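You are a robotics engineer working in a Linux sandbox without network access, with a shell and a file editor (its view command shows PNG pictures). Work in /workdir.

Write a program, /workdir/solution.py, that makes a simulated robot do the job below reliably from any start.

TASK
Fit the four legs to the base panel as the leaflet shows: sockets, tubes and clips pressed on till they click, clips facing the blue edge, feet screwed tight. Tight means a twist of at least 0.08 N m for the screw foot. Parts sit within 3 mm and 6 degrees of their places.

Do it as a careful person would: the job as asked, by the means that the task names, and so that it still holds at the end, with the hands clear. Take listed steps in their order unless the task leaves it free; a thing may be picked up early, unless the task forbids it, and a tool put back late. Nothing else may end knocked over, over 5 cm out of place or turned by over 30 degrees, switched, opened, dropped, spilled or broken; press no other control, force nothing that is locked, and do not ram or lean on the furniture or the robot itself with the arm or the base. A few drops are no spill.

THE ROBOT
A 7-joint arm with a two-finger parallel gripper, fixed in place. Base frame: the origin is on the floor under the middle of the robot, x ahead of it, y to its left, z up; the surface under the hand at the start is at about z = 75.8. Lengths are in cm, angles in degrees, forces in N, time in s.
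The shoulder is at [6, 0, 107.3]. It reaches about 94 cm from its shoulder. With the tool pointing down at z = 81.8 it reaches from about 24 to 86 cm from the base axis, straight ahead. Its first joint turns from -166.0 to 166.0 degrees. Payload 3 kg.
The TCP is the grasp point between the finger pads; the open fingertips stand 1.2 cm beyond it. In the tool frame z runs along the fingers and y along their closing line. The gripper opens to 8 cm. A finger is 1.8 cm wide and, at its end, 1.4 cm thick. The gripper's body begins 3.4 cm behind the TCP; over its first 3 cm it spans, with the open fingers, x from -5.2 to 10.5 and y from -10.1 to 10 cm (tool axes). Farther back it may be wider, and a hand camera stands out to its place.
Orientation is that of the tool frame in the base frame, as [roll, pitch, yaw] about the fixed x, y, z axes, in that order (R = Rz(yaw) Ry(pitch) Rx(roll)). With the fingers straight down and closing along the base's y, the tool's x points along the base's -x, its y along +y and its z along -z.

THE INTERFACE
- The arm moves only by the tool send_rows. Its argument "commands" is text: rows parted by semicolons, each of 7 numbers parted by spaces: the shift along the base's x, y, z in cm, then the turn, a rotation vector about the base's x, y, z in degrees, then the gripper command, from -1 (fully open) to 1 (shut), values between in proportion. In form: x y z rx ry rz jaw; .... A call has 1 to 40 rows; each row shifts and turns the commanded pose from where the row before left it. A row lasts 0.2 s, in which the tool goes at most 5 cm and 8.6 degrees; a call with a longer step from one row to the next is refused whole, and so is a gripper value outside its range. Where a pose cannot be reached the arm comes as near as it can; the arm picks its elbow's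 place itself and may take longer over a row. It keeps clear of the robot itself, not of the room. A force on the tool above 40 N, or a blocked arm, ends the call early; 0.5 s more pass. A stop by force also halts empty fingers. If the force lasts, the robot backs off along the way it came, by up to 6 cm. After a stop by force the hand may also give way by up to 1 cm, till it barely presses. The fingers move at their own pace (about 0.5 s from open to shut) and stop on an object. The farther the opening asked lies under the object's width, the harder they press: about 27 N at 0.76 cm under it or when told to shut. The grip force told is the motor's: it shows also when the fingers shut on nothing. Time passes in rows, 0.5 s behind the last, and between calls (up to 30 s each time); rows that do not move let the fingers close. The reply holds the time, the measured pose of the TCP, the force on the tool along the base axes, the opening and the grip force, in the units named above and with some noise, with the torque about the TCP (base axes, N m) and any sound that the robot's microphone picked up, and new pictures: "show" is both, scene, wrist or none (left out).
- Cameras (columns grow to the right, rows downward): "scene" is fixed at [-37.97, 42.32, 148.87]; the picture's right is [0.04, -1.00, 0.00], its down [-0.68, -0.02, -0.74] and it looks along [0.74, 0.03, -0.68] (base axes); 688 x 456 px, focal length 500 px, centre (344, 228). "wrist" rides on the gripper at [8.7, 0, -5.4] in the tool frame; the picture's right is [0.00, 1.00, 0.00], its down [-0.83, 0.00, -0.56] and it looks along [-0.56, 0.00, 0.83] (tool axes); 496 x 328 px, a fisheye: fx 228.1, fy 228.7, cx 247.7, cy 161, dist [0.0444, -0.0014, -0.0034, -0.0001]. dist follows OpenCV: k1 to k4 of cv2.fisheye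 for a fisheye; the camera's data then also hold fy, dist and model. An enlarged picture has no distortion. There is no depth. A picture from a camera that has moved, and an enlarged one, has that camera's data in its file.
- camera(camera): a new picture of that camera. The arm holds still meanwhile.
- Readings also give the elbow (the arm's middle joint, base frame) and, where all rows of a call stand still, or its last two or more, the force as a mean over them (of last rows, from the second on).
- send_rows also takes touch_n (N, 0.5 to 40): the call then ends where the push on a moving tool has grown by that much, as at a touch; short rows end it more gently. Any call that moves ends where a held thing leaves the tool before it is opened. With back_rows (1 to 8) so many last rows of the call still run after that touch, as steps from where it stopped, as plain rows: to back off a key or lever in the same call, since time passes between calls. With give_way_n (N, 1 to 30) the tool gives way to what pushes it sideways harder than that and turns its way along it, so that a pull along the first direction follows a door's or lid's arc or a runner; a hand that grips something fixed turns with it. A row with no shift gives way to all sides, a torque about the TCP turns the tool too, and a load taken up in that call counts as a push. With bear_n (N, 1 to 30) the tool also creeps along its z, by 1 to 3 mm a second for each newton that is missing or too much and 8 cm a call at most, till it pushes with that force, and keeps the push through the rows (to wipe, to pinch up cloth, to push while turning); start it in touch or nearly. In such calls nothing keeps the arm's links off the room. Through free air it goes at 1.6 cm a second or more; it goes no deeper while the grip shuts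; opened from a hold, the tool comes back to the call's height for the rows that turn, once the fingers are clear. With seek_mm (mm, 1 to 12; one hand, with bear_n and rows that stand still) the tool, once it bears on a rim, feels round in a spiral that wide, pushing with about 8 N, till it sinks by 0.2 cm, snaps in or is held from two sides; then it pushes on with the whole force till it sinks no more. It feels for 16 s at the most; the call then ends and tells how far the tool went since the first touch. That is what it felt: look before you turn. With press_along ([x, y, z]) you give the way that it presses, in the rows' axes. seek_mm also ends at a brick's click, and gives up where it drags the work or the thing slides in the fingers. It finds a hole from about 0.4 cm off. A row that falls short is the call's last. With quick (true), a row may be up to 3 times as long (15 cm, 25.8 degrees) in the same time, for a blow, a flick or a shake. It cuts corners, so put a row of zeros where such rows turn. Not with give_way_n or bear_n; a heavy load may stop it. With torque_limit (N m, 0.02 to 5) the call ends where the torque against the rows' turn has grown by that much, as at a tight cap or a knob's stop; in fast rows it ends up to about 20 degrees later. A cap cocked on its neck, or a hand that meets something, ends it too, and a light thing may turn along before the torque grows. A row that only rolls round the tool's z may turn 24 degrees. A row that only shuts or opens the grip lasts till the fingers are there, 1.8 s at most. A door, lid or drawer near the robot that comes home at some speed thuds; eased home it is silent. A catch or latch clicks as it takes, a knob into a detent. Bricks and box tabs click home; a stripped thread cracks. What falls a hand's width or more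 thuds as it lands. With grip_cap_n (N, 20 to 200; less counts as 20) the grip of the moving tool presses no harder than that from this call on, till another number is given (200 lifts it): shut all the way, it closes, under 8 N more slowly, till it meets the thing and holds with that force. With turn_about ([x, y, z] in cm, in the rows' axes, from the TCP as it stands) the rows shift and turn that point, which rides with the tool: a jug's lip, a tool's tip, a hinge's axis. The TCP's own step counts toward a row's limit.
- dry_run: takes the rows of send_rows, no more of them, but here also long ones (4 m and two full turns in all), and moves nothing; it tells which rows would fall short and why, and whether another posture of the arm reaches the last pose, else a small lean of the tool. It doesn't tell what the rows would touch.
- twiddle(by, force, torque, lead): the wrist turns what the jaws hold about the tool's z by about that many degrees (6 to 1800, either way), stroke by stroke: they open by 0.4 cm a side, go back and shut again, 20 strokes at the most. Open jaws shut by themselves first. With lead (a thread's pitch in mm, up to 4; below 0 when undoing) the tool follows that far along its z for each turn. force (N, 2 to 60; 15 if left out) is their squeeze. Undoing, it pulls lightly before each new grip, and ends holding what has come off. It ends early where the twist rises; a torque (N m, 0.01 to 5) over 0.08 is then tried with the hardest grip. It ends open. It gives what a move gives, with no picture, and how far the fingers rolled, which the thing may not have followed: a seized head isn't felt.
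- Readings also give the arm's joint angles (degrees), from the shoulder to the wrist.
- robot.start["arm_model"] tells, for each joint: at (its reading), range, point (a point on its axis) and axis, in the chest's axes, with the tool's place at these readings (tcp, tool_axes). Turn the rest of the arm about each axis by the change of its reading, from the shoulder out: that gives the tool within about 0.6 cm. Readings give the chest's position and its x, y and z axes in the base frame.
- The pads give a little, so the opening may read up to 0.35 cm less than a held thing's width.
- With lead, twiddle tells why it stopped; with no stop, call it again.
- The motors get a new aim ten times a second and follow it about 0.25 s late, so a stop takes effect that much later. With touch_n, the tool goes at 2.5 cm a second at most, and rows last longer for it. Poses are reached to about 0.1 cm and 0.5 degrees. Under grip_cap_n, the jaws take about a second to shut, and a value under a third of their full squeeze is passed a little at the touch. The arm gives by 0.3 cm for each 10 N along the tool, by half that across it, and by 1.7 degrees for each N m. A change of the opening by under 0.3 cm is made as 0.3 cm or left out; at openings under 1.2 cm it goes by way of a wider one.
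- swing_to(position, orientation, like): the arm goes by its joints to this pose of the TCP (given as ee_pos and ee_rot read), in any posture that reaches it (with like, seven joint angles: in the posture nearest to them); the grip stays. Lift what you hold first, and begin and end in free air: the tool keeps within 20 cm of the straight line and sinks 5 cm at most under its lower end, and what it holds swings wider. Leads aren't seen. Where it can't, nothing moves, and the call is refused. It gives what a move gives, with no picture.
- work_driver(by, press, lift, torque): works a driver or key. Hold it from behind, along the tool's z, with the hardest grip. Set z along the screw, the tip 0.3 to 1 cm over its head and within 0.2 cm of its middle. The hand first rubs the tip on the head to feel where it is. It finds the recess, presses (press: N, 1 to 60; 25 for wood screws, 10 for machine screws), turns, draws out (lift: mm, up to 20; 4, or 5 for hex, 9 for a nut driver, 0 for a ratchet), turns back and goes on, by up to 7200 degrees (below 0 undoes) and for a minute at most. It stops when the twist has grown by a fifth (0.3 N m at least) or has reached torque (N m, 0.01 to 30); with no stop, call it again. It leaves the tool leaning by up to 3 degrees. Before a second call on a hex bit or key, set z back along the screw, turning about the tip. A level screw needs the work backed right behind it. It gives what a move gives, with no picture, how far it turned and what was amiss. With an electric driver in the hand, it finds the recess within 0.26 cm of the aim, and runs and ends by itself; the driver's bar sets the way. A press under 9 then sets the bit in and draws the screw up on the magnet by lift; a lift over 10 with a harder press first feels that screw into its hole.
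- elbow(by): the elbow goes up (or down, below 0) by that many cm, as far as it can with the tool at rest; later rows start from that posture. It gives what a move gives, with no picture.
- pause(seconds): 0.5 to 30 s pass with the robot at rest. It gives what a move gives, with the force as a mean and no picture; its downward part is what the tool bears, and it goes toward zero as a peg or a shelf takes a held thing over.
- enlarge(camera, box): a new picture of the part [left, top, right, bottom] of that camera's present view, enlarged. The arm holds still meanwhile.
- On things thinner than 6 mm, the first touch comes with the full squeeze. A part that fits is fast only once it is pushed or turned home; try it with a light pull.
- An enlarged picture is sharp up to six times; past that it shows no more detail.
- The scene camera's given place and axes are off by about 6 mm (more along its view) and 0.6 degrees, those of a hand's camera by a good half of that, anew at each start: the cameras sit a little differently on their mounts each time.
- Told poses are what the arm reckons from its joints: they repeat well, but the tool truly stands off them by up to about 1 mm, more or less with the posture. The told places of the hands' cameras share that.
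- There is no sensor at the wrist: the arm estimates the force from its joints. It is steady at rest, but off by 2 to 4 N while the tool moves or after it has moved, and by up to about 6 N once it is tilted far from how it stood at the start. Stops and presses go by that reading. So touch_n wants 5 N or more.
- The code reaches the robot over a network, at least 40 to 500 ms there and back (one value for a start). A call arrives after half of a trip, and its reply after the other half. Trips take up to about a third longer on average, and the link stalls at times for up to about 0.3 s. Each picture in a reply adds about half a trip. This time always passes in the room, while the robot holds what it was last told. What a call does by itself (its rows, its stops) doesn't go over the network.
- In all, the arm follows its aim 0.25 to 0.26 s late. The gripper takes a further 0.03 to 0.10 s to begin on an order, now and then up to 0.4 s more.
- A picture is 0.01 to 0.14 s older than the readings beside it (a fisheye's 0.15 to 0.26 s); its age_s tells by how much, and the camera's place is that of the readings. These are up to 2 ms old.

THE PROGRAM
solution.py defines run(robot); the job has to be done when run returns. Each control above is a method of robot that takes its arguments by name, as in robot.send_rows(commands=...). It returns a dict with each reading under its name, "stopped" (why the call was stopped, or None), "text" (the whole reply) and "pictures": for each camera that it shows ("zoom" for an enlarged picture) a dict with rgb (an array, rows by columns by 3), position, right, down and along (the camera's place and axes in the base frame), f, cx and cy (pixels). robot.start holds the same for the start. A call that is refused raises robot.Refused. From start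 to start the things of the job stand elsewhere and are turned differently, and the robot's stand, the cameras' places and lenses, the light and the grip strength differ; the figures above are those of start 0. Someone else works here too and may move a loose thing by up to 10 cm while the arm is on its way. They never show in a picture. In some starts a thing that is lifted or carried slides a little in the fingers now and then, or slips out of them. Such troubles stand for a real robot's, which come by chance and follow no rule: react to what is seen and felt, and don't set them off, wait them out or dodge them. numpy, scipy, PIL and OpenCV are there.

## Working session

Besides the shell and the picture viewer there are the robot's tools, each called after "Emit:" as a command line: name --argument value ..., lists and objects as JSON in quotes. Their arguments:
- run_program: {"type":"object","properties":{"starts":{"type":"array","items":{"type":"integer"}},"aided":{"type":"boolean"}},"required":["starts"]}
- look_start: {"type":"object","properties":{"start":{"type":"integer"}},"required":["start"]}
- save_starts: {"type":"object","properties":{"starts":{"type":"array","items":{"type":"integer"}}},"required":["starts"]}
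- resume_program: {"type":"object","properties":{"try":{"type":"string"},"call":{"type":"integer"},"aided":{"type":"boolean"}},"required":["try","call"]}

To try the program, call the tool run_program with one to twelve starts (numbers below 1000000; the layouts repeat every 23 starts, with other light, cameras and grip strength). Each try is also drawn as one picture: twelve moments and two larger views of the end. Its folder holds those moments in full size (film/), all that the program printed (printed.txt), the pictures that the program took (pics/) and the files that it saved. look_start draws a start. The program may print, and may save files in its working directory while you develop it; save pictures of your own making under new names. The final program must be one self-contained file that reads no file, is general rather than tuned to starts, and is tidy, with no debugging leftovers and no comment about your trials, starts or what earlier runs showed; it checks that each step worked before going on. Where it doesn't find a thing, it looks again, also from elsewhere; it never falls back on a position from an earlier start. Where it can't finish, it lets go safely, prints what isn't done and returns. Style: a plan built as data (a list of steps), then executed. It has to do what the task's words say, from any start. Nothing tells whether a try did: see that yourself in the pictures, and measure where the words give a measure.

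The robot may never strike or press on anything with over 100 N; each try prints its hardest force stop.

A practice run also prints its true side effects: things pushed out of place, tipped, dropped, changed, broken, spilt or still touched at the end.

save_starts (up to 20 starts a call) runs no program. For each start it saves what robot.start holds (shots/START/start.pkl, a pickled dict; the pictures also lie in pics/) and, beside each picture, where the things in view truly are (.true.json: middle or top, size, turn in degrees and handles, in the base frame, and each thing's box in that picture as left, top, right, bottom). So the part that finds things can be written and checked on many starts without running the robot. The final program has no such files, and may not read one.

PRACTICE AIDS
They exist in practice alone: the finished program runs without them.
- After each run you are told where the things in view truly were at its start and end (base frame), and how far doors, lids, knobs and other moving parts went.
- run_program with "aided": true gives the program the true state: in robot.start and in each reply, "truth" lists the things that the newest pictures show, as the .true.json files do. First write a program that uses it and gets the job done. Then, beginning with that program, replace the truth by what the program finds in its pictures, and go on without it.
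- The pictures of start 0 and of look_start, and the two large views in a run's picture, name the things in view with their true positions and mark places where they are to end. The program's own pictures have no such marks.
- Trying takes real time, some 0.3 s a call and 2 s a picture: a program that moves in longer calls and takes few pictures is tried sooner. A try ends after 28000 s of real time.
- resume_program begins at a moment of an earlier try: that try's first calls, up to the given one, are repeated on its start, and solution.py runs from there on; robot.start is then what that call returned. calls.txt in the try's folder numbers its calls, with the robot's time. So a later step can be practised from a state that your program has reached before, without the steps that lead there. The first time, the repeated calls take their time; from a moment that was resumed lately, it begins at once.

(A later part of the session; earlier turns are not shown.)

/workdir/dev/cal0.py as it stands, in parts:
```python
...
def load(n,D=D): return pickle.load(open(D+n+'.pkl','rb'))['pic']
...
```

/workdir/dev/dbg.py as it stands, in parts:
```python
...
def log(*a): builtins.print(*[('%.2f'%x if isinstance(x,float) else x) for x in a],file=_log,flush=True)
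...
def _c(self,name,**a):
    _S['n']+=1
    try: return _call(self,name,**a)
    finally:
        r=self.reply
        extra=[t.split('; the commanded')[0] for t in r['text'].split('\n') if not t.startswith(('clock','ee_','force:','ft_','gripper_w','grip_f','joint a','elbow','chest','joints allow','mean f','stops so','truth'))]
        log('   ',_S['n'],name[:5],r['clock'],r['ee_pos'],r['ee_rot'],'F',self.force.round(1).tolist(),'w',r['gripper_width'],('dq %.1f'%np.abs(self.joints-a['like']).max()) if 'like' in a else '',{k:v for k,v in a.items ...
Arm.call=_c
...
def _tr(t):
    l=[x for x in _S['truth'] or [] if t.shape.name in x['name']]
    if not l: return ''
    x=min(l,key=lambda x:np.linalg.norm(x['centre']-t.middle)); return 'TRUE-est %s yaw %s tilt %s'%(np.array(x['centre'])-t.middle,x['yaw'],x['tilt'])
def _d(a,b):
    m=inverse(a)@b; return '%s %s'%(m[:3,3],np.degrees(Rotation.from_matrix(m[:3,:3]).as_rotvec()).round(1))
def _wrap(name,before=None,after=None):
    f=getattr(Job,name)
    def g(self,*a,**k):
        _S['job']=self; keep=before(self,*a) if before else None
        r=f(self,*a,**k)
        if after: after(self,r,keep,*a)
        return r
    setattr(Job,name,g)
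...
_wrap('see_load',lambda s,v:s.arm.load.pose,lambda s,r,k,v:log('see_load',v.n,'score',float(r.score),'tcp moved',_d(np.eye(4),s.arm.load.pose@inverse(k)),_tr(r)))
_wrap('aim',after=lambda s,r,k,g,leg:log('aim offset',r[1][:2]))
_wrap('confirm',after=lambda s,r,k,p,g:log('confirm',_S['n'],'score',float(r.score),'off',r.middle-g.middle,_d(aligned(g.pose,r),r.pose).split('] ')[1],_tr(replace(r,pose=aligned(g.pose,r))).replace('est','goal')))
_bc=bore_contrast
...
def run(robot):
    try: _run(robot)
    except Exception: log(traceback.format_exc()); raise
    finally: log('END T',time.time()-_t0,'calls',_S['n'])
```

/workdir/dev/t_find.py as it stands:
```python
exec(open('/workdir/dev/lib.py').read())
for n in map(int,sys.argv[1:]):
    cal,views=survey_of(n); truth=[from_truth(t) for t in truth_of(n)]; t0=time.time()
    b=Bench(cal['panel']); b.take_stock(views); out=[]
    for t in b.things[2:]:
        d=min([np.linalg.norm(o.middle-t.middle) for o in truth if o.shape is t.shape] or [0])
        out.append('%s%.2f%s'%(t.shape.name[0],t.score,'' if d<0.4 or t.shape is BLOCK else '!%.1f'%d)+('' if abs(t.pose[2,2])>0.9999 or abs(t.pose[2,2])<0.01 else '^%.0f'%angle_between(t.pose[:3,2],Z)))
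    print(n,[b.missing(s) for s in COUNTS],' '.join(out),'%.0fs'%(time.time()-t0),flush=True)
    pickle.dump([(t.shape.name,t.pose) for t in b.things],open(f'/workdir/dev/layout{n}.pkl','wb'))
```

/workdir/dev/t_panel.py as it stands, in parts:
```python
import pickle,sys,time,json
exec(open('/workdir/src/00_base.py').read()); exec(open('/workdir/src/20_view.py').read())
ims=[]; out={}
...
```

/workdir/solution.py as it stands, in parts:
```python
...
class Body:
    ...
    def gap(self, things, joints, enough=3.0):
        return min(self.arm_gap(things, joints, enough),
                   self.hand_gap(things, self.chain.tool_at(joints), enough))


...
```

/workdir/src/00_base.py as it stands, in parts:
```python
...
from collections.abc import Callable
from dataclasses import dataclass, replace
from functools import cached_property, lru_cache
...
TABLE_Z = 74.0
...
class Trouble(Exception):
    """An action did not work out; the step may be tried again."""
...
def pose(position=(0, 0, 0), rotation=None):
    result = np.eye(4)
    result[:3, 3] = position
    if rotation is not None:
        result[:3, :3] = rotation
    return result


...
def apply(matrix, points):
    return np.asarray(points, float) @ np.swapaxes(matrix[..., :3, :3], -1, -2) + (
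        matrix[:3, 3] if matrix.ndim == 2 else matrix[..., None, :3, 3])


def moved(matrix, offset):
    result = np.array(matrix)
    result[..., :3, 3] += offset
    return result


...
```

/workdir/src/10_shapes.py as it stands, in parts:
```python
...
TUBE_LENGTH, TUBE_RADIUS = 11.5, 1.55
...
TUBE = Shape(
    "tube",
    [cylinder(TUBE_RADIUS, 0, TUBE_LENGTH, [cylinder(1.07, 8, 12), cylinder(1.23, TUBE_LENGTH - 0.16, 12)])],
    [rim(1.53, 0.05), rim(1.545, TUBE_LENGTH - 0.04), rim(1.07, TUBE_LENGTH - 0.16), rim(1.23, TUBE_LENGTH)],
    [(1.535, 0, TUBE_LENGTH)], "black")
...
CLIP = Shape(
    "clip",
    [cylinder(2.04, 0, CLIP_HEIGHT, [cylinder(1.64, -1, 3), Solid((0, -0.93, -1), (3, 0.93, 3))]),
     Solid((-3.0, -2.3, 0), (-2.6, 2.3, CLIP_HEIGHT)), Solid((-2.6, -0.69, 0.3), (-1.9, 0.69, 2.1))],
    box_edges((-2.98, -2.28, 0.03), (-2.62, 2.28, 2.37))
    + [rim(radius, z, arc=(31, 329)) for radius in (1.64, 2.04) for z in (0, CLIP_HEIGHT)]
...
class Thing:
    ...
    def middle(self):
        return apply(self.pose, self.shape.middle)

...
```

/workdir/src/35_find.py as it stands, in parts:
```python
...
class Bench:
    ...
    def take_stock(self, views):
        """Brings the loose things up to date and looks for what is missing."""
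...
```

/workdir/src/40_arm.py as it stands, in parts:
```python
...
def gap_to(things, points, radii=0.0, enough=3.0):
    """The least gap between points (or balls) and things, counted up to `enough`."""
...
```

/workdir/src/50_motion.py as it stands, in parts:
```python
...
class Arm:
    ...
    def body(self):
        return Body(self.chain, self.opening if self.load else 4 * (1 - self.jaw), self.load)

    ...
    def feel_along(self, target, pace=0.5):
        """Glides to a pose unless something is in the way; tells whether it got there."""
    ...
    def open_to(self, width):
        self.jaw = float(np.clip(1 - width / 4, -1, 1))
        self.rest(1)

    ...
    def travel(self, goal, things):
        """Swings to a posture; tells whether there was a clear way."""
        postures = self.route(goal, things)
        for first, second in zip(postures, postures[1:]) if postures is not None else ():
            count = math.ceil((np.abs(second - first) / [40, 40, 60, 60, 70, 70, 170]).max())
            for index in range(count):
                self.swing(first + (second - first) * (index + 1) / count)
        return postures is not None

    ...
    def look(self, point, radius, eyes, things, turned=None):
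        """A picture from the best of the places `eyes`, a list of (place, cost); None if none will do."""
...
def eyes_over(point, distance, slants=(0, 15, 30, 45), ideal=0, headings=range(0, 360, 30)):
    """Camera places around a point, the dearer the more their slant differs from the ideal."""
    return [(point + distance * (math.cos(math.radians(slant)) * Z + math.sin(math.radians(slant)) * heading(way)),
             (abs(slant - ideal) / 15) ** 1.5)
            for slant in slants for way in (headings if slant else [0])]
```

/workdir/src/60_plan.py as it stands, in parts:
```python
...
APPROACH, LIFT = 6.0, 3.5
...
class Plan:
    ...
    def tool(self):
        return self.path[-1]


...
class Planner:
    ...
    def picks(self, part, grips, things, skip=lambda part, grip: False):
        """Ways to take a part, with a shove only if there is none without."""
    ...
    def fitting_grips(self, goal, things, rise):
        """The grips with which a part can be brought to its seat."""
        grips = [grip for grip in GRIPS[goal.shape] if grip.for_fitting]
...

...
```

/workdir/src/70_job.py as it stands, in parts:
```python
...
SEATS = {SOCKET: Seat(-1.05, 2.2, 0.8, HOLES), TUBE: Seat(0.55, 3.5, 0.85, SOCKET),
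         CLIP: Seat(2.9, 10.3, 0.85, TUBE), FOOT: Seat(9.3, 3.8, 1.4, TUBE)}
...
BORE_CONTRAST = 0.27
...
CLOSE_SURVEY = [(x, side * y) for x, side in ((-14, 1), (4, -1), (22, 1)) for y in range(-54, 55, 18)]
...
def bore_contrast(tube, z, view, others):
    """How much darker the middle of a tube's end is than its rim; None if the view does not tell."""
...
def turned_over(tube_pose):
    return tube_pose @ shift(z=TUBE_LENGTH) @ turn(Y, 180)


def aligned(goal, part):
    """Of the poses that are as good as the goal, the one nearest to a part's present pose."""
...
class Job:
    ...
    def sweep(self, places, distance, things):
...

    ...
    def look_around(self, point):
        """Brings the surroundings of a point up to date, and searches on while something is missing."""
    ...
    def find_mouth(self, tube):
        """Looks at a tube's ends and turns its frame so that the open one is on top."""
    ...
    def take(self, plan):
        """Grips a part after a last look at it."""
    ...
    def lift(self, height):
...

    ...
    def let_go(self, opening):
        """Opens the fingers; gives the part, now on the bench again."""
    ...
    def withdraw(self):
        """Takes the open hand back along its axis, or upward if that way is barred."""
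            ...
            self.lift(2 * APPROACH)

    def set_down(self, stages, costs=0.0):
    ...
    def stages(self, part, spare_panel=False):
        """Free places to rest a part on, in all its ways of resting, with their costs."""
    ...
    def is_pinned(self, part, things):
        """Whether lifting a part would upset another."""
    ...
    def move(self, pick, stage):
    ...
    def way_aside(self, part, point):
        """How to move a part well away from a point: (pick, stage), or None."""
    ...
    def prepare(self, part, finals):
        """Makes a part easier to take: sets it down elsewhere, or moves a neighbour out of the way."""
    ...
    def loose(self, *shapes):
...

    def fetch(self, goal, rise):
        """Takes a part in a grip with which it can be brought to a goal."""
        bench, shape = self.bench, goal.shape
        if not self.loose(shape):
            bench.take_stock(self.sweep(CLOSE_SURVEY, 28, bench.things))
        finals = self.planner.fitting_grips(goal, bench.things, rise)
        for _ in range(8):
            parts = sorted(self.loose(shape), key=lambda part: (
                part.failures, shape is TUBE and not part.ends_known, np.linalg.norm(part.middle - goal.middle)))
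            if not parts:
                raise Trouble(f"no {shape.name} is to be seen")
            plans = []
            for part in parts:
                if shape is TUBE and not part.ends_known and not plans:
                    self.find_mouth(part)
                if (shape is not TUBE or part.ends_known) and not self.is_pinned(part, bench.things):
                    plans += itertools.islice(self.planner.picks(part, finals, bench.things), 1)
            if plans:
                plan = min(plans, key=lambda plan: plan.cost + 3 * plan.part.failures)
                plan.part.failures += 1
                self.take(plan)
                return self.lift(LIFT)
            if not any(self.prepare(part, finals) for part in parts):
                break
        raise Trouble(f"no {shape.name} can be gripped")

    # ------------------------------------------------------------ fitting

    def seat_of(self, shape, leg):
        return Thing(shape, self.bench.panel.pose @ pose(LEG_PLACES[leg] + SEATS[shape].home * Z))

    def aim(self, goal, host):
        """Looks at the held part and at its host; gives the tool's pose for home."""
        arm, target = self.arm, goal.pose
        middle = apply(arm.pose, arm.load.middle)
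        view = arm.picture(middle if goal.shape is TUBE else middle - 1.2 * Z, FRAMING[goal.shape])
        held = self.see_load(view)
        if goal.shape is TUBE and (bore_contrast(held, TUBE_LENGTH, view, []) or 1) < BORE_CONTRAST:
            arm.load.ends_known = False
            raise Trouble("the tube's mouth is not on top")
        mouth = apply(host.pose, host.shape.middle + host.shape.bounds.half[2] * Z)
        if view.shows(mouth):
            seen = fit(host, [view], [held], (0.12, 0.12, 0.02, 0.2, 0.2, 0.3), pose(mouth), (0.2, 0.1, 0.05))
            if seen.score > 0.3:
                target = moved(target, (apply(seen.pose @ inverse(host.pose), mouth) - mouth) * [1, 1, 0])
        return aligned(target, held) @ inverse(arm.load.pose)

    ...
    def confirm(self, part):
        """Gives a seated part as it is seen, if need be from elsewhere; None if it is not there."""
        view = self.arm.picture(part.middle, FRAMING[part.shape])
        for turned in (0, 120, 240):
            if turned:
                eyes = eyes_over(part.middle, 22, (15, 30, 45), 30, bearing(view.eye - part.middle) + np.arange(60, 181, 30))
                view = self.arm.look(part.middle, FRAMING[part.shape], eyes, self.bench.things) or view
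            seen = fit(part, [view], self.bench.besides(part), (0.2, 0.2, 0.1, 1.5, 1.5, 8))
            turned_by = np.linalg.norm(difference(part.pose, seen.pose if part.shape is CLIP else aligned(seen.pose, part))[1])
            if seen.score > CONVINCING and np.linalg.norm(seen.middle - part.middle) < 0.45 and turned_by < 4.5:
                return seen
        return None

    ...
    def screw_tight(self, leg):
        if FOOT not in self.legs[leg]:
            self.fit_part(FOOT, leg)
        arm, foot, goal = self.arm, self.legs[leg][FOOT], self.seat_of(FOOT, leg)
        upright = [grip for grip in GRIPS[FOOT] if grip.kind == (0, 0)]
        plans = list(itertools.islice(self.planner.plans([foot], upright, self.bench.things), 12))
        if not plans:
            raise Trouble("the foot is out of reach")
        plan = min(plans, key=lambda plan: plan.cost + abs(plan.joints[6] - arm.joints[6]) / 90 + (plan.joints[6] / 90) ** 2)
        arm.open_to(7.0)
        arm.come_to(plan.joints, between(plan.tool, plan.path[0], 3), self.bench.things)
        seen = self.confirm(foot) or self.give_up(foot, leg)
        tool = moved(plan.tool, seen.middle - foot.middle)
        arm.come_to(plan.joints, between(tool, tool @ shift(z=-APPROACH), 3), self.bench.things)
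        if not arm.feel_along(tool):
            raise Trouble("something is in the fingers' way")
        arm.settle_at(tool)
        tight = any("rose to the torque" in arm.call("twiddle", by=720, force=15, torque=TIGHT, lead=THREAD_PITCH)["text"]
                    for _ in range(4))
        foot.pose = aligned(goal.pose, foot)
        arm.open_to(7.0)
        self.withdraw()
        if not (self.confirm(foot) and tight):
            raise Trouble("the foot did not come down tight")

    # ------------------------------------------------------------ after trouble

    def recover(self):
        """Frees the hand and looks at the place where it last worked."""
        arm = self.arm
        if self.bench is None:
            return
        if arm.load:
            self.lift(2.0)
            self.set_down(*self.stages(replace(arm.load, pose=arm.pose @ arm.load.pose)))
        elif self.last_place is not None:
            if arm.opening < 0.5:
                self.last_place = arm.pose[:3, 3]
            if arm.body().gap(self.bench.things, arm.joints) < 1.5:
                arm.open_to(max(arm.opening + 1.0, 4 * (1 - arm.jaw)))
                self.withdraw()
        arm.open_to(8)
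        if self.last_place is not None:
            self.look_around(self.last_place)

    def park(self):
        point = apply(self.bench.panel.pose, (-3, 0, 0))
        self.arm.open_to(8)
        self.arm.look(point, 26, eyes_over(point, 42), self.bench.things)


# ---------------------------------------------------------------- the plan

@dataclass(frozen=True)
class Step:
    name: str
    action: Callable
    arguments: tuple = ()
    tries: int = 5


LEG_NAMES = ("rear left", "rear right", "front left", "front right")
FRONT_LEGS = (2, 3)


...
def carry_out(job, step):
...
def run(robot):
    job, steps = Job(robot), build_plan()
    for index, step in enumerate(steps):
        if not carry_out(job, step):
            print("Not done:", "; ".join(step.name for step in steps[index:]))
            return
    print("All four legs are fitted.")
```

```bash
cd /workdir && python - <<'E'
def sub(f,a,b,n=1):
    s=open(f).read(); assert s.count(a)>=1,(f,a); open(f,'w').write(s.replace(a,b,n))
def between(f,a,b,new):
    s=open(f).read(); i=s.index(a); j=s.index(b,i); open(f,'w').write(s[:i]+new+s[j:])
J='src/70_job.py'; M='src/50_motion.py'
sub(J,"seen.pose if part.shape is CLIP else aligned(seen.pose, part))[1])","aligned(seen.pose, part))[1])")
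sub(J,'''        if goal.shape is TUBE and (bore_contrast(held, TUBE_LENGTH, view, []) or 1) < BORE_CONTRAST:
            arm.load.ends_known = False
''','''        if goal.shape is TUBE and held.failures < 3 and (bore_contrast(held, TUBE_LENGTH, view, []) or 1) < BORE_CONTRAST:
            arm.load.pose = turned_over(arm.load.pose)
''')
sub(J,'''        foot.pose = aligned(goal.pose, foot)
        arm.open_to(7.0)
        self.withdraw()
        if not (self.confirm(foot) and tight):
            raise Trouble("the foot did not come down tight")
''','''        foot.pose = moved(foot.pose, max(arm.pose[2, 3] - tool[2, 3], goal.middle[2] - foot.middle[2]) * Z)
        arm.open_to(7.0)
        self.withdraw()
        seen = self.confirm(foot)
        if not (tight and seen and seen.middle[2] - goal.middle[2] < 0.25):
            raise Trouble("the foot did not come down tight")
''')
between(J,'    def fetch(','    # ------------------------------------------------------------ fitting','''    def lying_on(self, goal):
        """The loose parts that are in the way of a part going to its goal."""
        rise = SEATS[goal.shape].rise
        column = np.array([apply(goal.pose, goal.shape.skin) + height * Z for height in (0, rise / 2, rise)])
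        return [part for part in self.loose(*SEATS) if gap_to([part], column) < 1.2]

    def fetch(self, goal, rise):
        """Takes a part in a grip with which it can be brought to a goal."""
        bench, shape = self.bench, goal.shape
        if not self.loose(shape):
            bench.take_stock(self.sweep(CLOSE_SURVEY, 28, bench.things))
        for _ in range(8):
            in_the_way = self.lying_on(goal)
            strays = [part for part in in_the_way if part.shape is not shape or part is not in_the_way[0]]
            if strays and (way := self.way_aside(strays[0], goal.middle)):
                self.move(*way)
                continue
            finals = self.planner.fitting_grips(goal, [thing for thing in bench.things if thing not in in_the_way], rise)
            parts = [part for part in in_the_way if part.shape is shape] or sorted(self.loose(shape), key=lambda part: (
                part.failures, shape is TUBE and not part.ends_known, np.linalg.norm(part.middle - goal.middle)))
            if not parts:
                raise Trouble(f"no {shape.name} is to be seen")
            plans = []
            for part in parts:
                if shape is TUBE and not part.ends_known and not plans:
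                    self.find_mouth(part)
                if (shape is not TUBE or part.ends_known) and not self.is_pinned(part, bench.things):
                    plans += itertools.islice(self.planner.picks(part, finals, bench.things), 1)
            if plans:
                plan = min(plans, key=lambda plan: plan.cost + 3 * plan.part.failures)
                plan.part.failures += 1
                self.take(plan)
                return self.lift(max(LIFT, rise * (plan.part in in_the_way)))
            if not any(self.prepare(part, finals) for part in parts):
                break
        raise Trouble(f"no {shape.name} can be gripped")

''')
sub(M,'''            count = math.ceil((np.abs(second - first) / [40, 40, 60, 60, 70, 70, 170]).max())
''','''            count = math.ceil((np.abs(second - first) / [40, 40, 60, 60, 70, 70, 170]).max() - 0.01)
''')
sub(J,'''    def park(self):
        point = apply(self.bench.panel.pose, (-3, 0, 0))
        self.arm.open_to(8)
        self.arm.look(point, 26, eyes_over(point, 42), self.bench.things)
''','''    def park(self):
        point = apply(self.bench.panel.pose, (-3, 0, 0))
        self.arm.open_to(8)
        if not self.arm.look(point, 26, eyes_over(point, 42), self.bench.things):
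            self.lift(2 * APPROACH)

    def stand_down(self):
        """Leaves the work undone, with nothing in the hand."""
        arm = self.arm
        with suppress(Trouble):
            self.free_hand()
        with suppress(Trouble):
            if arm.load:
                arm.feel_along(moved(arm.pose, (TABLE_Z - arm.pose[2, 3]) * Z))
                self.let_go(arm.opening + 1.5)
                self.withdraw()
            if self.bench:
                self.park()
''')
between(J,'    def recover(','    def park(','''    def free_hand(self):
        arm = self.arm
        if arm.load:
            self.lift(2.0)
            self.set_down(*self.stages(replace(arm.load, pose=arm.pose @ arm.load.pose)))
        elif self.last_place is not None:
            if arm.opening < 0.5:
                self.last_place = arm.pose[:3, 3]
            if arm.body().gap(self.bench.things, arm.joints) < 1.5:
                arm.open_to(max(arm.opening + 1.0, 4 * (1 - arm.jaw)))
                self.withdraw()
        arm.open_to(8)

    def recover(self):
        """Frees the hand and looks at the place where it last worked."""
        self.free_hand()
        if self.last_place is not None:
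            self.look_around(self.last_place)

''')
sub(J,'''        if not carry_out(job, step):
''','''        if not carry_out(job, step):
            job.stand_down()
''')
sub('src/00_base.py','from dataclasses','from contextlib import suppress\nfrom dataclasses')
D='dev/dbg.py'
sub(D,"_wrap('aim',after=lambda s,r,k,g,leg:log('aim offset',r[1][:2]))","_wrap('aim',after=lambda s,r,k,g,h:log('aim offset',((r@s.arm.load.pose)[:3,3]-g.pose[:3,3])[:2]))")
between(D,"_wrap('confirm'","_bc=","_wrap('confirm',after=lambda s,r,k,p:log('confirm',_S['n'],*(('score',float(r.score),'off',r.middle-p.middle,_d(aligned(p.pose,r),r.pose).split('] ')[1]) if r else ('FAILED',)),_tr(p).replace('est','goal')))\n")
sub(D,"'w',r['gripper_width'],","'w',r['gripper_width'],'q',self.joints.round().astype(int).tolist() if name=='swing_to' else '',")
sub(D,"    finally: log('END T',time.time()-_t0,'calls',_S['n'])","    finally:\n        import resource; log('END T',time.time()-_t0,'calls',_S['n'],'cpu',time.process_time(),'MB',resource.getrusage(0).ru_maxrss//1024)")
E
dev/mk && (python dev/t_find.py 0 5 & python dev/t_plan.py 11; wait)
```

```text
0 [0, 0, 0, 0, 0] l0.89 b0.79 b0.71 f0.83 f0.82 t0.81 t0.81 t0.75 c0.71 c0.70 f0.70^68 s0.65 t0.62 s0.60 s0.58 f0.55 s0.54 33s
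11 s0 s2 s0 s0 t2/t5 t0 t2/t6 t2/t2 C[r67 stage 1 @-3,0] c7(270,35,1.4) f0 f0 f0 f0 37s
5 [0, 0, 0, 0, 0] l0.87 b0.81 b0.69 t0.85 t0.81 t0.80 f0.80 f0.77 f0.72 f0.70 c0.68 t0.68 c0.64 s0.61 s0.57 s0.56 s0.53 33s
```

Emit:
run_program --starts '[23,27,28,30,34,36]' --aided true

```text
start 23: the program ran to its end; ended at 1255 s after 580 calls; force stops 0; side effects: none; picture: runs/014_start23/film.png
truly, at the start (base frame, cm): leg socket middle [24.1, 45.2, 75.9], turned 61.0 degrees; leg socket middle [80.2, -1.1, 75.9], turned -65.0 degrees; leg socket middle [47.9, 65.7, 75.9], turned 77.0 degrees; leg socket middle [71.0, 44.5, 75.9], turned 104.0 degrees; leg tube middle [16.1, 67.1, 75.6], turned 42.0 degrees; leg tube middle [47.5, 11.1, 75.6], turned -146.0 degrees; leg tube middle [6.1, 60.3, 75.6], turned 82.0 degrees; leg tube middle [87.9, 21.5, 75.6], turned -45.0 degrees; kickboard clip middle [30.2, 53.7, 75.2], turned 48.0 degrees; kickboard clip middle [78.0, 26.5, 75.2], turned -180.0 degrees; screw foot middle [23.8, 78.8, 76.6], turned -54.0 degrees; screw foot middle [92.4, 8.8, 76.6], turned -131.0 degrees; screw foot middle [11.2, 49.7, 75.9], turned -3.0 degrees; screw foot middle [42.7, 19.1, 76.6], turned -165.0 degrees
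truly, at the end (base frame, cm): leg socket middle [33.1, 40.2, 76.7], turned 135.0 degrees; leg socket middle [65.9, 30.5, 76.7], turned 45.0 degrees; leg socket middle [44.7, 51.8, 76.7], turned 135.0 degrees; leg socket middle [54.3, 18.9, 76.7], turned -135.0 degrees; leg tube middle [44.7, 51.7, 82.1], turned -25.0 degrees; leg tube middle [65.9, 30.5, 82.2], turned 4.0 degrees; leg tube middle [33.1, 40.2, 82.1], turned 105.0 degrees; leg tube middle [54.3, 18.9, 82.1], turned -8.0 degrees; kickboard clip middle [32.7, 39.7, 79.9], turned -44.0 degrees; kickboard clip middle [53.9, 18.5, 79.9], turned -44.0 degrees; screw foot middle [65.9, 30.5, 87.8], turned 75.0 degrees; screw foot middle [33.1, 40.2, 87.7], turned 99.0 degrees; screw foot middle [54.3, 18.9, 87.7], turned -29.0 degrees; screw foot middle [44.8, 51.7, 87.7], turned -68.0 degrees
press on the front left clip: there is no clear way for the arm
press on the front left clip: there is no clear way for the arm
All four legs are fitted.

start 27: the program ran to its end; ended at 1407 s after 564 calls; force stops 0; side effects: none; picture: runs/014_start27/film.png
truly, at the start (base frame, cm): leg socket middle [15.5, 50.2, 75.9], turned 90.0 degrees; leg socket middle [58.9, 16.2, 75.9], turned 49.0 degrees; leg socket middle [28.2, 60.1, 75.9], turned -61.0 degrees; leg socket middle [51.2, 11.3, 75.9], turned -44.0 degrees; leg tube middle [-3.3, 46.6, 75.6], turned -45.0 degrees; leg tube middle [35.1, 11.9, 75.6], turned 138.0 degrees; leg tube middle [15.1, 76.1, 75.6], turned 14.0 degrees; leg tube middle [45.6, 1.9, 75.6], turned -17.0 degrees; kickboard clip middle [41.6, 55.4, 75.2], turned 69.0 degrees; kickboard clip middle [68.4, 23.4, 75.2], turned 27.0 degrees; screw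 foot middle [8.2, 64.8, 76.6], turned 124.0 degrees; screw foot middle [63.1, -13.1, 76.6], turned -70.0 degrees; screw foot middle [15.4, 32.8, 76.6], turned 120.0 degrees; screw foot middle [60.3, 31.7, 76.6], turned -113.0 degrees; drilled block middle [64.3, 2.9, 75.6], turned -45.0 degrees
truly, at the end (base frame, cm): leg socket middle [55.3, 27.0, 76.7], turned 135.0 degrees; leg socket middle [22.5, 36.6, 76.7], turned 135.0 degrees; leg socket middle [34.1, 48.2, 76.7], turned -135.0 degrees; leg socket middle [43.7, 15.4, 76.7], turned -45.0 degrees; leg tube middle [22.5, 36.6, 82.1], turned 110.0 degrees; leg tube middle [43.7, 15.4, 82.1], turned -25.0 degrees; leg tube middle [34.0, 48.2, 82.1], turned 125.0 degrees; leg tube middle [55.3, 27.0, 82.1], turned -35.0 degrees; kickboard clip middle [22.0, 36.2, 79.9], turned -45.0 degrees; kickboard clip middle [43.3, 15.0, 79.9], turned -45.0 degrees; screw foot middle [55.3, 27.0, 87.7], turned 45.0 degrees; screw foot middle [34.0, 48.2, 87.7], turned 101.0 degrees; screw foot middle [41.6, 34.7, 78.4], turned 0.0 degrees; screw foot middle [22.4, 36.6, 87.7], turned -135.0 degrees; leaflet middle [62.7, 60.3, 87.3], turned -37.0 degrees
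press on the front left socket: the part slipped out of the fingers
put in the front right foot: there is no way to set the part down
put in the front right foot: there is no way to set the part down
put in the front right foot: there is no way to set the part down
put in the front right foot: there is no way to set the part down
put in the front right foot: there is no way to set the part down
Not done: put in the front right foot; screw the front right foot tight; take the hand away

start 28: the program ran to its end; ended at 732 s after 419 calls; force stops 5, the hardest at 64 N; side effects: none; picture: runs/014_start28/film.png
truly, at the start (base frame, cm): leg socket middle [38.0, 68.0, 75.9], turned 118.0 degrees; leg socket middle [84.2, 30.4, 75.9], turned -139.0 degrees; leg socket middle [24.9, 60.0, 75.9], turned 14.0 degrees; leg socket middle [64.2, 51.5, 75.9], turned -130.0 degrees; leg tube middle [23.4, 83.2, 75.6], turned -158.0 degrees; leg tube middle [85.1, 10.8, 75.6], turned -148.0 degrees; leg tube middle [7.3, 68.6, 75.6], turned 51.0 degrees; leg tube middle [65.1, 21.2, 75.6], turned 132.0 degrees; kickboard clip middle [37.6, 81.1, 75.2], turned -171.0 degrees; kickboard clip middle [68.8, 39.4, 75.2], turned -145.0 degrees; screw foot middle [0.6, 65.7, 76.6], turned -20.0 degrees; screw foot middle [50.2, 13.2, 76.6], turned -156.0 degrees; screw foot middle [21.9, 37.1, 76.6], turned -16.0 degrees; drilled block middle [16.9, 64.4, 75.6], turned -45.0 degrees
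truly, at the end (base frame, cm): leg socket middle [41.1, 55.3, 76.7], turned -45.0 degrees; leg socket middle [50.8, 22.5, 76.6], turned -45.0 degrees; leg socket middle [62.4, 34.1, 76.7], turned -135.0 degrees; leg socket middle [29.5, 43.7, 76.7], turned -135.0 degrees; leg tube middle [50.8, 22.5, 82.1], turned -24.0 degrees; leg tube middle [62.4, 34.1, 82.1], turned -55.0 degrees; leg tube middle [29.5, 43.7, 82.1], turned 105.0 degrees; leg tube middle [41.1, 55.3, 82.1], turned 135.0 degrees; kickboard clip middle [43.2, 35.9, 77.0], turned 10.0 degrees; kickboard clip middle [68.8, 39.4, 75.2], turned -145.0 degrees; screw foot middle [24.0, 56.6, 76.6], turned -30.0 degrees; screw foot middle [50.2, 13.2, 76.6], turned -156.0 degrees; screw foot middle [21.9, 37.1, 76.6], turned -16.0 degrees; screw foot middle [74.4, -3.4, 76.6], turned -150.0 degrees; leaflet middle [73.2, 66.0, 87.3], turned -44.0 degrees
press on the front left clip: the swing was stopped: the force on the tool passed its limit at 48 N (the readings are from after the stop); the commanded pose is now the measured one
press on the front left clip: the arm was stopped: stopped in row 2: the force on the tool passed its limit at 42 N (the readings are from after the stop); the commanded pose is now the measured one
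press on the front left clip: the swing was stopped: the force on the tool passed its limit at 56 N (the readings are from after the stop); the commanded pose is now the measured one
press on the front left clip: the swing was stopped: the force on the tool passed its limit at 64 N (the readings are from after the stop); the commanded pose is now the measured one
press on the front left clip: the swing was stopped: the force on the tool passed its limit at 60 N (the readings are from after the stop); the commanded pose is now the measured one
Not done: press on the front left clip; press on the front right clip; put in the rear left foot; screw the rear left foot tight; put in the rear right foot; screw the rear right foot tight; put in the front left foot; screw the front left foot tight; put in the front right foot; screw the front right foot tight; take the hand away

start 30: the program ran to its end; ended at 1171 s after 500 calls; force stops 0; side effects: none; picture: runs/014_start30/film.png
truly, at the start (base frame, cm): leg socket middle [39.2, 44.3, 75.9], turned -5.0 degrees; leg socket middle [54.2, -4.8, 75.9], turned 54.0 degrees; leg socket middle [56.2, 49.4, 75.9], turned -89.0 degrees; leg socket middle [74.4, -11.6, 75.9], turned -19.0 degrees; leg tube middle [68.5, 37.2, 75.6], turned 51.0 degrees; leg tube middle [33.6, 8.2, 75.5], turned 177.0 degrees; leg tube middle [59.3, 42.7, 75.6], turned -172.0 degrees; leg tube middle [71.0, 14.7, 75.6], turned -47.0 degrees; kickboard clip middle [43.7, 69.2, 75.2], turned 28.0 degrees; kickboard clip middle [67.5, 1.8, 75.2], turned -146.0 degrees; screw foot middle [48.3, 47.5, 76.6], turned 104.0 degrees; screw foot middle [33.8, -7.2, 76.6], turned -140.0 degrees; screw foot middle [33.0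, 32.9, 76.6], turned 79.0 degrees; screw foot middle [38.9, -21.2, 76.6], turned -117.0 degrees; drilled block middle [47.5, 58.5, 75.6], turned -90.0 degrees
truly, at the end (base frame, cm): leg socket middle [58.2, 5.0, 76.7], turned 90.0 degrees; leg socket middle [41.8, 35.0, 76.7], turned 180.0 degrees; leg socket middle [41.8, 5.0, 76.7], turned -90.0 degrees; leg socket middle [58.2, 35.0, 76.7], turned 0.0 degrees; leg tube middle [41.8, 35.0, 82.1], turned 90.0 degrees; leg tube middle [41.9, 5.0, 82.1], turned -95.0 degrees; leg tube middle [58.2, 34.9, 82.1], turned -18.0 degrees; leg tube middle [58.2, 5.0, 82.1], turned -70.0 degrees; kickboard clip middle [41.2, 5.0, 79.9], turned -90.0 degrees; kickboard clip middle [41.2, 35.0, 79.9], turned -91.0 degrees; screw foot middle [58.2, 34.9, 87.7], turned 117.0 degrees; screw foot middle [41.9, 5.0, 87.7], turned -98.0 degrees; screw foot middle [58.1, 5.0, 87.7], turned 104.0 degrees; screw foot middle [41.8, 34.9, 87.7], turned 33.0 degrees
All four legs are fitted.

start 34: the program ran to its end; ended at 1181 s after 533 calls; force stops 0; side effects: none; picture: runs/014_start34/film.png
truly, at the start (base frame, cm): leg socket middle [42.0, 57.1, 75.9], turned -170.0 degrees; leg socket middle [43.1, -19.0, 75.9], turned 111.0 degrees; leg socket middle [52.4, 32.6, 75.9], turned -51.0 degrees; leg socket middle [71.0, -43.3, 75.9], turned 124.0 degrees; leg tube middle [75.4, 39.6, 75.6], turned 177.0 degrees; leg tube middle [74.9, -25.4, 75.6], turned -127.0 degrees; leg tube middle [79.0, 31.3, 75.6], turned 172.0 degrees; leg tube middle [50.3, -17.1, 79.7], turned 164.0 degrees; kickboard clip middle [62.6, 35.5, 75.2], turned 87.0 degrees; kickboard clip middle [62.3, -21.1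, 75.2], turned -92.0 degrees; screw foot middle [39.9, 32.4, 76.6], turned -159.0 degrees; screw foot middle [41.8, -42.2, 76.6], turned 125.0 degrees; screw foot middle [62.6, 54.7, 76.6], turned 29.0 degrees; screw foot middle [50.7, -43.5, 76.6], turned -89.0 degrees
truly, at the end (base frame, cm): leg socket middle [63.2, 20.0, 76.7], turned 90.0 degrees; leg socket middle [46.8, -10.0, 76.7], turned 0.0 degrees; leg socket middle [63.2, -10.0, 76.7], turned 90.0 degrees; leg socket middle [46.8, 20.0, 76.7], turned -180.0 degrees; leg tube middle [46.8, 20.0, 82.1], turned -75.0 degrees; leg tube middle [46.8, -10.0, 82.1], turned -60.0 degrees; leg tube middle [63.2, 20.0, 82.2], turned 91.0 degrees; leg tube middle [63.2, -10.0, 82.1], turned -147.0 degrees; kickboard clip middle [46.2, -10.0, 79.9], turned -90.0 degrees; kickboard clip middle [46.2, 20.0, 79.9], turned -90.0 degrees; screw foot middle [63.3, 20.0, 87.7], turned 31.0 degrees; screw foot middle [63.2, -9.9, 87.7], turned -95.0 degrees; screw foot middle [46.8, -10.0, 87.7], turned 158.0 degrees; screw foot middle [46.7, 20.1, 87.7], turned -154.0 degrees
All four legs are fitted.

start 36: the program ran to its end; ended at 1329 s after 621 calls; force stops 0; side effects: none; picture: runs/014_start36/film.png
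truly, at the start (base frame, cm): leg socket middle [59.0, 54.5, 75.9], turned 174.0 degrees; leg socket middle [58.3, -21.0, 75.9], turned -125.0 degrees; leg socket middle [53.3, 29.3, 75.9], turned -154.0 degrees; leg socket middle [82.3, -12.3, 75.9], turned 3.0 degrees; leg tube middle [88.8, 11.5, 75.6], turned 76.0 degrees; leg tube middle [58.8, -48.3, 75.6], turned 131.0 degrees; leg tube middle [80.9, 27.2, 75.6], turned -16.0 degrees; leg tube middle [83.3, -42.8, 75.6], turned 23.0 degrees; kickboard clip middle [68.3, 30.6, 75.2], turned 60.0 degrees; kickboard clip middle [84.0, -22.3, 75.2], turned -173.0 degrees; screw foot middle [48.8, 18.7, 76.6], turned -171.0 degrees; screw foot middle [66.4, -44.1, 76.6], turned 70.0 degrees; screw foot middle [49.2, 52.4, 76.6], turned -113.0 degrees; screw foot middle [48.4, -15.6, 76.6], turned 111.0 degrees; drilled block middle [62.5, -33.5, 75.6], turned -90.0 degrees
truly, at the end (base frame, cm): leg socket middle [56.8, 20.0, 76.7], turned 90.0 degrees; leg socket middle [73.2, 20.0, 76.7], turned -90.0 degrees; leg socket middle [56.8, -10.0, 76.7], turned 0.0 degrees; leg socket middle [73.2, -10.0, 76.7], turned 90.0 degrees; leg tube middle [56.8, 20.0, 82.1], turned 63.0 degrees; leg tube middle [73.2, 20.0, 82.1], turned -70.0 degrees; leg tube middle [73.2, -10.0, 82.1], turned -111.0 degrees; leg tube middle [56.8, -10.0, 82.1], turned -47.0 degrees; kickboard clip middle [56.2, -10.0, 79.9], turned -89.0 degrees; kickboard clip middle [56.2, 20.0, 79.9], turned -90.0 degrees; screw foot middle [56.8, -10.0, 87.7], turned 176.0 degrees; screw foot middle [73.3, -10.0, 87.7], turned -166.0 degrees; screw foot middle [73.3, 19.9, 87.7], turned -72.0 degrees; screw foot middle [56.8, 20.0, 87.7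], turned -75.0 degrees
press on the rear left tube: swing_to was refused: it found no way there; nothing moved
put in the front right foot: the foot is not where it was
put in the front right foot: there is no clear way for the arm
All four legs are fitted.
```

```bash
cd /workdir; awk 'NR%8==0' /tmp/mon.txt | head -40; for s in 23 27 28 30 34 36; do tail -1 runs/014_start$s/log.txt; done; grep -n -B12 -A30 'slipped' runs/014_start27/log.txt | cut -c1-250
```

```text
21:47:16 1818 3.88 13
21:49:16 1479 2.50 13
21:51:16 1511 0.70 13
21:53:17 1497 0.77 13
21:55:17 1506 0.88 13
21:57:17 1539 1.31 13
21:59:17 1352 0.64 11
22:01:17 1348 0.15 11
22:03:18 1346 0.27 11
22:05:18 973 0.39 9
22:07:18 772 0.11 6
22:09:18 391 0.31 1
22:11:18 351 0.06 1
22:13:18 313 0.11 1
22:15:19 299 0.01 1
22:17:19 294 0.04 1
22:19:19 292 0.00 1
22:21:19 292 0.01 1
22:23:19 293 0.00 1
22:25:19 292 0.00 1
22:27:20 291 0.00 1
22:29:20 291 0.00 1
22:31:20 292 0.00 1
22:33:20 292 0.00 1
END T 1257.15 calls 579 cpu 116.51 MB 301
END T 1337.84 calls 563 cpu 148.45 MB 301
END T 752.27 calls 418 cpu 118.75 MB 300
END T 1138.86 calls 499 cpu 97.91 MB 302
END T 1152.72 calls 532 cpu 99.88 MB 301
END T 1341.61 calls 620 cpu 145.75 MB 302
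121-take socket [58.88 16.24 75.99] (0, 0, 0) cost 0.30 open 6.10 path 2
122-    104 send_ 216.20 [55.17, 27.11, 83.71] [-179.7, 0.0, -134.3] F [-2.0, -1.0, -1.7] w 6.10 q    
123-    105 swing 219.10 [58.85, 16.27, 83.32] [-179.9, 0.0, 139.0] F [-0.9, -2.1, -1.0] w 6.10 q [17, 23, 0, 126, 0, 30, 58] dq 0.3  
124-    106 send_ 220.70 [58.94, 16.27, 83.3] [-179.9, 0.0, 139.1] F [-1.2, -2.1, -1.0] w 6.10 q    
125-    107 picture [58.9 16.2 76. ] 5.50
126-see_again 107 [ 0.05 -0.06 -0.03] score 0.68 TRUE-est [-0.03  0.02 -0.06] yaw 49.0 tilt 0
127-    108 send_ 223.10 [58.91, 16.17, 83.17] [-179.9, 0.0, 138.6] F [-1.1, -1.4, 0.1] w 6.10 q    
128-    109 send_ 227.00 [58.92, 16.17, 77.36] [-179.9, 0.0, 138.6] F [0.1, -2.8, 0.1] w 6.10 q   {'touch_n': 9} 
129-    110 send_ 228.50 [58.89, 16.16, 77.25] [179.9, 0.5, 139.1] F [1.1, -2.3, -0.2] w 6.10 q    
130-    111 send_ 230.40 [58.92, 16.2, 77.26] [-179.7, 0.7, 139.2] F [1.3, -1.8, -1.0] w 4.11 q    
131-took w 4.11
132-    112 send_ 232.80 [58.91, 16.17, 80.71] [-179.5, 0.3, 139.2] F [0.2, -2.1, -2.7] w 0.00 q    stopped in row 6: the held thing left the tool
133:!! press on the front left socket: the part slipped out of the fingers
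134-recover
135-    113 send_ 234.40 [58.91, 16.17, 80.71] [-179.5, 0.3, 139.2] F [0.2, -2.1, -2.8] w 7.99 q    
136-    114 swing 236.30 [58.34, 15.79, 98.08] [178.1, -9.0, 120.6] F [-0.9, 0.4, -2.9] w 7.99 q [15, 6, 0, 125, 12, 50, 66] dq 0.7  
137-    115 send_ 237.50 [58.29, 15.81, 98.06] [178.4, -9.3, 120.5] F [-0.2, -0.5, -2.3] w 7.99 q    
138-    116 picture [58.9 16.2 75.8] 19
139-    117 swing 241.10 [61.59, 11.44, 97.41] [167.0, -15.5, -174.9] F [-1.5, -0.7, -1.3] w 7.99 q [5, 18, 3, 108, 14, 70, -2] dq 1.9  
140-    118 send_ 242.30 [61.57, 11.45, 97.42] [167.1, -15.5, -175.0] F [-1.5, -0.6, -1.2] w 7.99 q    
141-    119 picture [58.9 16.2 75.8] 19
142-stock [0, 0, 0, 0, 0] l0.88 b0.74 b0.67 t0.88 f0.85 t0.82 f0.79 t0.78 f0.73 c0.72 c0.71 t0.70 f0.67 s0.58 s0.53 T 289.04
143-== socket 2 T 289.04
144-take socket [58.84 16.22 75.94] (0, 0, 0) cost 0.31 open 6.10 path 2
145-    120 send_ 248.20 [61.58, 11.46, 97.41] [167.1, -15.5, -174.5] F [-1.3, -0.7, -0.7] w 6.10 q    
146-    121 swing 250.80 [58.79, 16.23, 83.16] [-179.8, 0.2, 138.8] F [-0.3, -2.6, -2.0] w 6.10 q [18, 23, -1, 127, 0, 30, 58] dq 1.2  
147-    122 send_ 252.40 [58.92, 16.19, 83.35] [179.7, -0.1, 138.8] F [-0.7, -1.9, -1.6] w 6.10 q    
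148-    123 picture [58.8 16.2 75.9] 5.50
149-see_again 123 [ 0.03 -0.05 -0.01] score 0.70 TRUE-est [-0.07  0.04 -0.03] yaw 49.0 tilt 0
150-    124 send_ 254.80 [58.82, 16.22, 83.22] [-179.9, 0.2, 138.8] F [-0.7, -2.0, -1.0] w 6.10 q    
151-    125 send_ 258.70 [58.81, 16.23, 77.23] [-179.8, 0.1, 138.3] F [0.4, -2.5, 1.3] w 6.10 q   {'touch_n': 9} 
152-    126 send_ 260.30 [58.88, 16.11, 77.21] [-179.8, 0.1, 138.3] F [-0.3, -1.8, 1.6] w 6.10 q    
153-    127 send_ 262.20 [58.88, 16.11, 77.19] [-179.8, 0.1, 138.8] F [-0.3, -1.6, 1.5] w 4.11 q    
154-took w 4.11
155-    128 send_ 264.50 [58.87, 16.12, 80.71] [-179.8, 0.1, 138.8] F [-1.7, -1.7, -3.9] w 4.11 q    
156-    129 swing 267.40 [36.88, 27.09, 85.38] [-179.7, 0.1, -178.1] F [-0.5, -2.6, -0.3] w 4.11 q [42, 3, -1, 154, -1, 23, 40] dq 0.6  
157-    130 swing 269.20 [22.43, 36.68, 80.13] [180.0, -0.1, -134.9] F [0.7, -2.9, 0.4] w 4.11 q [65, 12, 1, 155, -1, 13, 21] dq 1.1  
158-    131 send_ 271.70 [22.53, 36.68, 80.28] [-180.0, -0.1, -135.1] F [0.8, -2.3, -0.6] w 4.11 q    
159-    132 picture [22.5 36.7 77.8] 5.50
160-see_load 132 score 0.64 tcp moved [ 0.01 -0.03 -0.04] [-0.1 -0.2  0.3] TRUE-est [-0.14 -0.05 -0.02] yaw 135.0 tilt 0
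161-aim offset [ 0.02 -0.02]
162-    133 send_ 274.30 [22.43, 36.7, 79.58] [180.0, -0.1, -134.6] F [0.8, -2.4, -0.9] w 4.11 q    
163-    134 send_ 276.70 [22.51, 36.65, 78.6] [180.0, -0.1, -134.6] F [-1.0, -3.0, 5.1] w 4.11 q   {'touch_n': 9} 
```

```bash
cd /workdir && sed -n '/== clip 2/,$p' runs/014_start28/log.txt | cut -c1-330 | head -70
```

```text
== clip 2 T 652.10
take clip [37.7  80.93 75.16] (340, 42, 0) cost 2.98 open 6.08 path 2
    336 send_ 610.80 [56.62, 21.02, 85.36] [39.7, -89.4, -54.3] F [0.8, -1.4, -2.5] w 6.12 q    
    337 swing 612.40 [56.67, 21.04, 96.31] [41.8, -89.5, -56.4] F [0.5, -0.2, -2.7] w 6.12 q [4, 65, 8, 52, 39, 143, 41] dq 1.6  
    338 swing 614.80 [52.3, 31.2, 95.59] [121.6, -30.5, -123.8] F [1.1, 0.1, -2.1] w 6.12 q [10, 42, 14, 83, 29, 107, -18] dq 0.7  
    339 swing 617.10 [45.31, 35.65, 95.13] [152.5, 13.5, -78.3] F [-0.2, 0.4, -0.6] w 6.12 q [14, 18, 22, 114, 17, 71, -77] dq 1.6  
    340 swing 619.50 [48.83, 56.42, 88.32] [-164.9, 2.6, 1.4] F [-1.1, 0.3, 0.8] w 6.12 q [34, 38, 20, 98, 0, 36, -132] dq 0.2  
    341 swing 621.60 [37.03, 76.51, 85.21] [179.5, -42.2, 80.9] F [-1.1, 1.8, 1.6] w 6.12 q [50, 59, 21, 82, -22, 2, -184] dq 4.4  
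    342 swing 622.90 [37.13, 76.51, 80.23] [179.6, -42.2, 80.7] F [-2.1, 1.1, 1.1] w 6.12 q [51, 65, 20, 77, -24, 0, -184] dq 5.5  
    343 send_ 624.20 [37.09, 76.42, 80.21] [179.7, -42.2, 80.6] F [-2.2, 0.8, 1.0] w 6.12 q    
    344 picture [37.7 80.9 75.2] 5.50
see_again 344 [-0.06 -0.03  0.  ] score 0.75 TRUE-est [-0.04  0.2   0.04] yaw -171.0 tilt 0
    345 send_ 626.10 [36.93, 76.5, 80.22] [-179.8, -42.2, 78.9] F [-1.8, 0.7, 0.4] w 6.12 q    
    346 send_ 629.60 [37.77, 80.46, 75.74] [-179.8, -42.3, 78.9] F [-0.8, 0.9, 0.3] w 6.12 q   {'touch_n': 9} 
    347 send_ 631.00 [37.7, 80.34, 75.73] [179.5, -42.2, 79.3] F [-0.8, 0.6, -0.1] w 6.12 q    
    348 send_ 632.60 [37.73, 80.34, 75.74] [179.5, -42.2, 79.8] F [-1.1, 0.6, -0.1] w 3.99 q    
took w 3.99
    349 send_ 634.50 [37.74, 80.38, 79.25] [179.5, -42.3, 79.8] F [-1.6, 1.8, 0.0] w 3.99 q    
set_down [43.16 36.05 77.  ] 1
    350 swing 637.00 [37.08, 70.03, 92.57] [-167.6, -18.2, 39.1] F [-1.4, 2.0, 0.5] w 3.99 q [49, 40, 20, 91, -16, 29, -146] dq 2.1  
    351 swing 638.90 [33.77, 48.63, 100.59] [179.0, -5.3, -3.9] F [-0.6, 1.2, -1.2] w 3.99 q [48, 6, 13, 122, -8, 52, -109] dq 3.1  
    352 swing 642.00 [43.09, 36.53, 86.12] [-179.8, -42.2, -100.0] F [1.5, -0.1, -2.1] w 3.99 q [52, 34, 0, 102, -19, 83, -20] dq 2.2  
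    353 swing 643.10 [43.12, 36.55, 81.14] [-179.8, -42.1, -99.9] F [1.4, 0.1, 0.2] w 3.99 q [52, 39, 0, 101, -19, 78, -18] dq 2.3  
    354 send_ 644.40 [43.03, 36.51, 81.11] [179.5, -42.0, -100.0] F [1.0, 0.1, -0.2] w 3.99 q    
    355 picture [43.1 36.  80.5] 6.50
see_load 355 score 0.75 tcp moved [0.18 0.   0.  ] [0.1 0.1 0.7] TRUE-est [ 0.02 -0.1  -0.13] yaw 9.0 tilt 0
    356 send_ 646.50 [43.09, 36.65, 78.44] [179.6, -41.6, -99.1] F [0.6, -0.8, -0.3] w 3.99 q    
    357 send_ 648.40 [43.1, 36.64, 77.55] [179.6, -42.2, -99.1] F [-0.4, -1.0, 1.2] w 3.99 q   {'touch_n': 9} 
    358 send_ 649.50 [43.08, 36.63, 77.44] [178.9, -42.1, -98.6] F [-0.3, -0.7, 0.1] w 6.12 q    
    359 send_ 651.90 [43.75, 40.59, 81.95] [178.9, -42.1, -98.6] F [1.6, -0.3, -0.2] w 6.12 q    
take clip [43.16 36.03 77.07] (270, 50, 0.7) cost 4.02 open 6.77 path 2
    360 send_ 653.90 [43.76, 40.58, 81.95] [178.9, -42.1, -98.6] F [1.5, -0.3, -0.2] w 6.80 q    
    361 swing 655.40 [45.54, 38.03, 85.95] [179.2, -43.1, -135.0] F [1.6, -0.8, -2.1] w 6.80 q [43, 43, 1, 86, 0, 94, 0] dq 0.2  
    362 swing 656.90 [48.1, 36.98, 81.97] [-179.0, -48.9, -167.1] F [0.9, -1.4, -1.6] w 6.80 q [33, 51, 2, 80, 14, 96, 18] dq 2.4  stopped: the force on the tool passed its limit at 48 N (the readings are from after the stop)
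!! press on the front left clip: the swing was stopped: the force on the tool passed its limit at 48 N (the readings are from after the stop); the commanded pose is now the measured one
recover
    363 send_ 657.90 [48.08, 36.99, 81.98] [-179.1, -49.0, -166.9] F [1.1, -1.1, -1.3] w 7.79 q    
    364 send_ 660.00 [52.41, 38.08, 85.92] [-179.1, -49.0, -166.9] F [-0.1, -0.4, -0.6] w 7.79 q    
    365 send_ 661.00 [52.41, 38.08, 85.9] [-179.1, -49.0, -166.9] F [-0.2, -0.4, -0.7] w 7.79 q    
    366 swing 662.80 [45.0, 43.49, 96.66] [-163.8, -22.2, -156.8] F [1.1, -0.7, -0.6] w 7.79 q [48, 29, 2, 91, -6, 87, 25] dq 2.1  
    367 send_ 663.70 [45.01, 43.47, 96.65] [-163.9, -22.3, -156.8] F [1.3, -0.8, -0.6] w 7.79 q    
    368 picture [43.2 36.  75.8] 19
    369 swing 666.20 [50.53, 37.69, 96.74] [163.9, -22.0, -113.5] F [0.2, 0.6, -2.0] w 7.79 q [36, 29, 4, 91, 3, 87, -25] dq 3.4  
    370 send_ 667.20 [50.51, 37.71, 96.74] [164.0, -22.1, -113.6] F [0.1, 0.7, -2.1] w 7.79 q    
    371 picture [43.2 36.  75.8] 19
stock [0, 0, 0, 0, 0] l0.87 b0.82 b0.76 f0.81 f0.75 c0.66 f0.65 f0.72 c0.69 T 703.09
== clip 2 T 703.09
take clip [43.22 36.06 77.03] (270, 50, 0.7) cost 4.24 open 6.77 path 2
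    372 send_ 669.80 [50.52, 37.72, 96.7] [164.0, -21.7, -113.6] F [0.4, 0.8, -1.8] w 6.80 q    
    373 swing 671.80 [48.54, 36.94, 81.74] [-177.8, -48.0, -171.9] F [-1.7, 0.9, 7.9] w 6.80 q [33, 51, 2, 81, 16, 94, 20] dq 1.7  
    374 send_ 673.10 [48.5, 37.0, 81.76] [-178.5, -48.0, -171.4] F [-4.9, 0.9, 15.0] w 6.80 q    
    375 send_ 674.50 [48.48, 36.97, 81.78] [-178.9, -48.0, -170.8] F [-7.2, 2.0, 21.0] w 6.80 q    
    376 send_ 675.80 [48.47, 36.97, 81.8] [-178.7, -48.2, -171.2] F [-10.0, 2.1, 27.2] w 6.80 q    
    377 picture [43.2 36.1 77. ] 5.50
see_again 377 [-0.01  0.03 -0.  ] score 0.81 TRUE-est [-0.01 -0.18 -0.03] yaw 10.0 tilt 0
    378 send_ 677.40 [48.55, 36.99, 81.79] [-177.7, -47.3, -172.1] F [-0.5, -0.2, -1.0] w 6.80 q    stopped in row 2: the force on the tool passed its limit at 42 N (the readings are from after the stop)
!! press on the front left clip: the arm was stopped: stopped in row 2: the force on the tool passed its limit at 42 N (the readings are from after the stop); the commanded pose is now the measured one
recover
    379 send_ 678.80 [48.54, 37.01, 81.79] [-178.2, -48.0, -171.5] F [0.6, -0.3, -1.3] w 7.79 q    
    380 send_ 680.90 [52.93, 37.82, 85.8] [-178.6, -48.4, -171.3] F [0.3, -0.1, -0.1] w 7.79 q    
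    381 send_ 681.90 [52.94, 37.82, 85.81] [-178.6, -48.4, -171.2] F [0.4, -0.0, -0.1] w 7.79 q    
    382 swing 683.60 [45.09, 43.5, 96.66] [-163.6, -22.2, -156.7] F [0.7, -1.2, -1.3] w 7.79 q [48, 29, 2, 91, -6, 87, 25] dq 2.6  
    383 send_ 684.60 [45.1, 43.5, 96.68] [-163.6, -22.3, -156.7] F [0.5, -1.3, -1.2] w 7.79 q    
    384 picture [43.2 36.1 75.8] 19
    385 swing 687.10 [50.61, 37.72, 96.69] [163.8, -21.8, -113.6] F [0.2, 0.0, -0.5] w 7.79 q [37, 28, 2, 92, 4, 86, -26] dq 1.5  
    386 send_ 688.10 [50.61, 37.72, 96.7] [163.9, -21.8, -113.7] F [0.1, 0.2, -0.5] w 7.79 q    
    387 picture [43.2 36.1 75.8] 19
stock [0, 0, 0, 0, 0] l0.87 b0.82 b0.76 f0.81 f0.75 c0.66 f0.65 f0.72 c0.69 T 721.11
== clip 2 T 721.11
take clip [43.23 36.06 77.01] (270, 50, 0.7) cost 4.35 open 6.77 path 2
```

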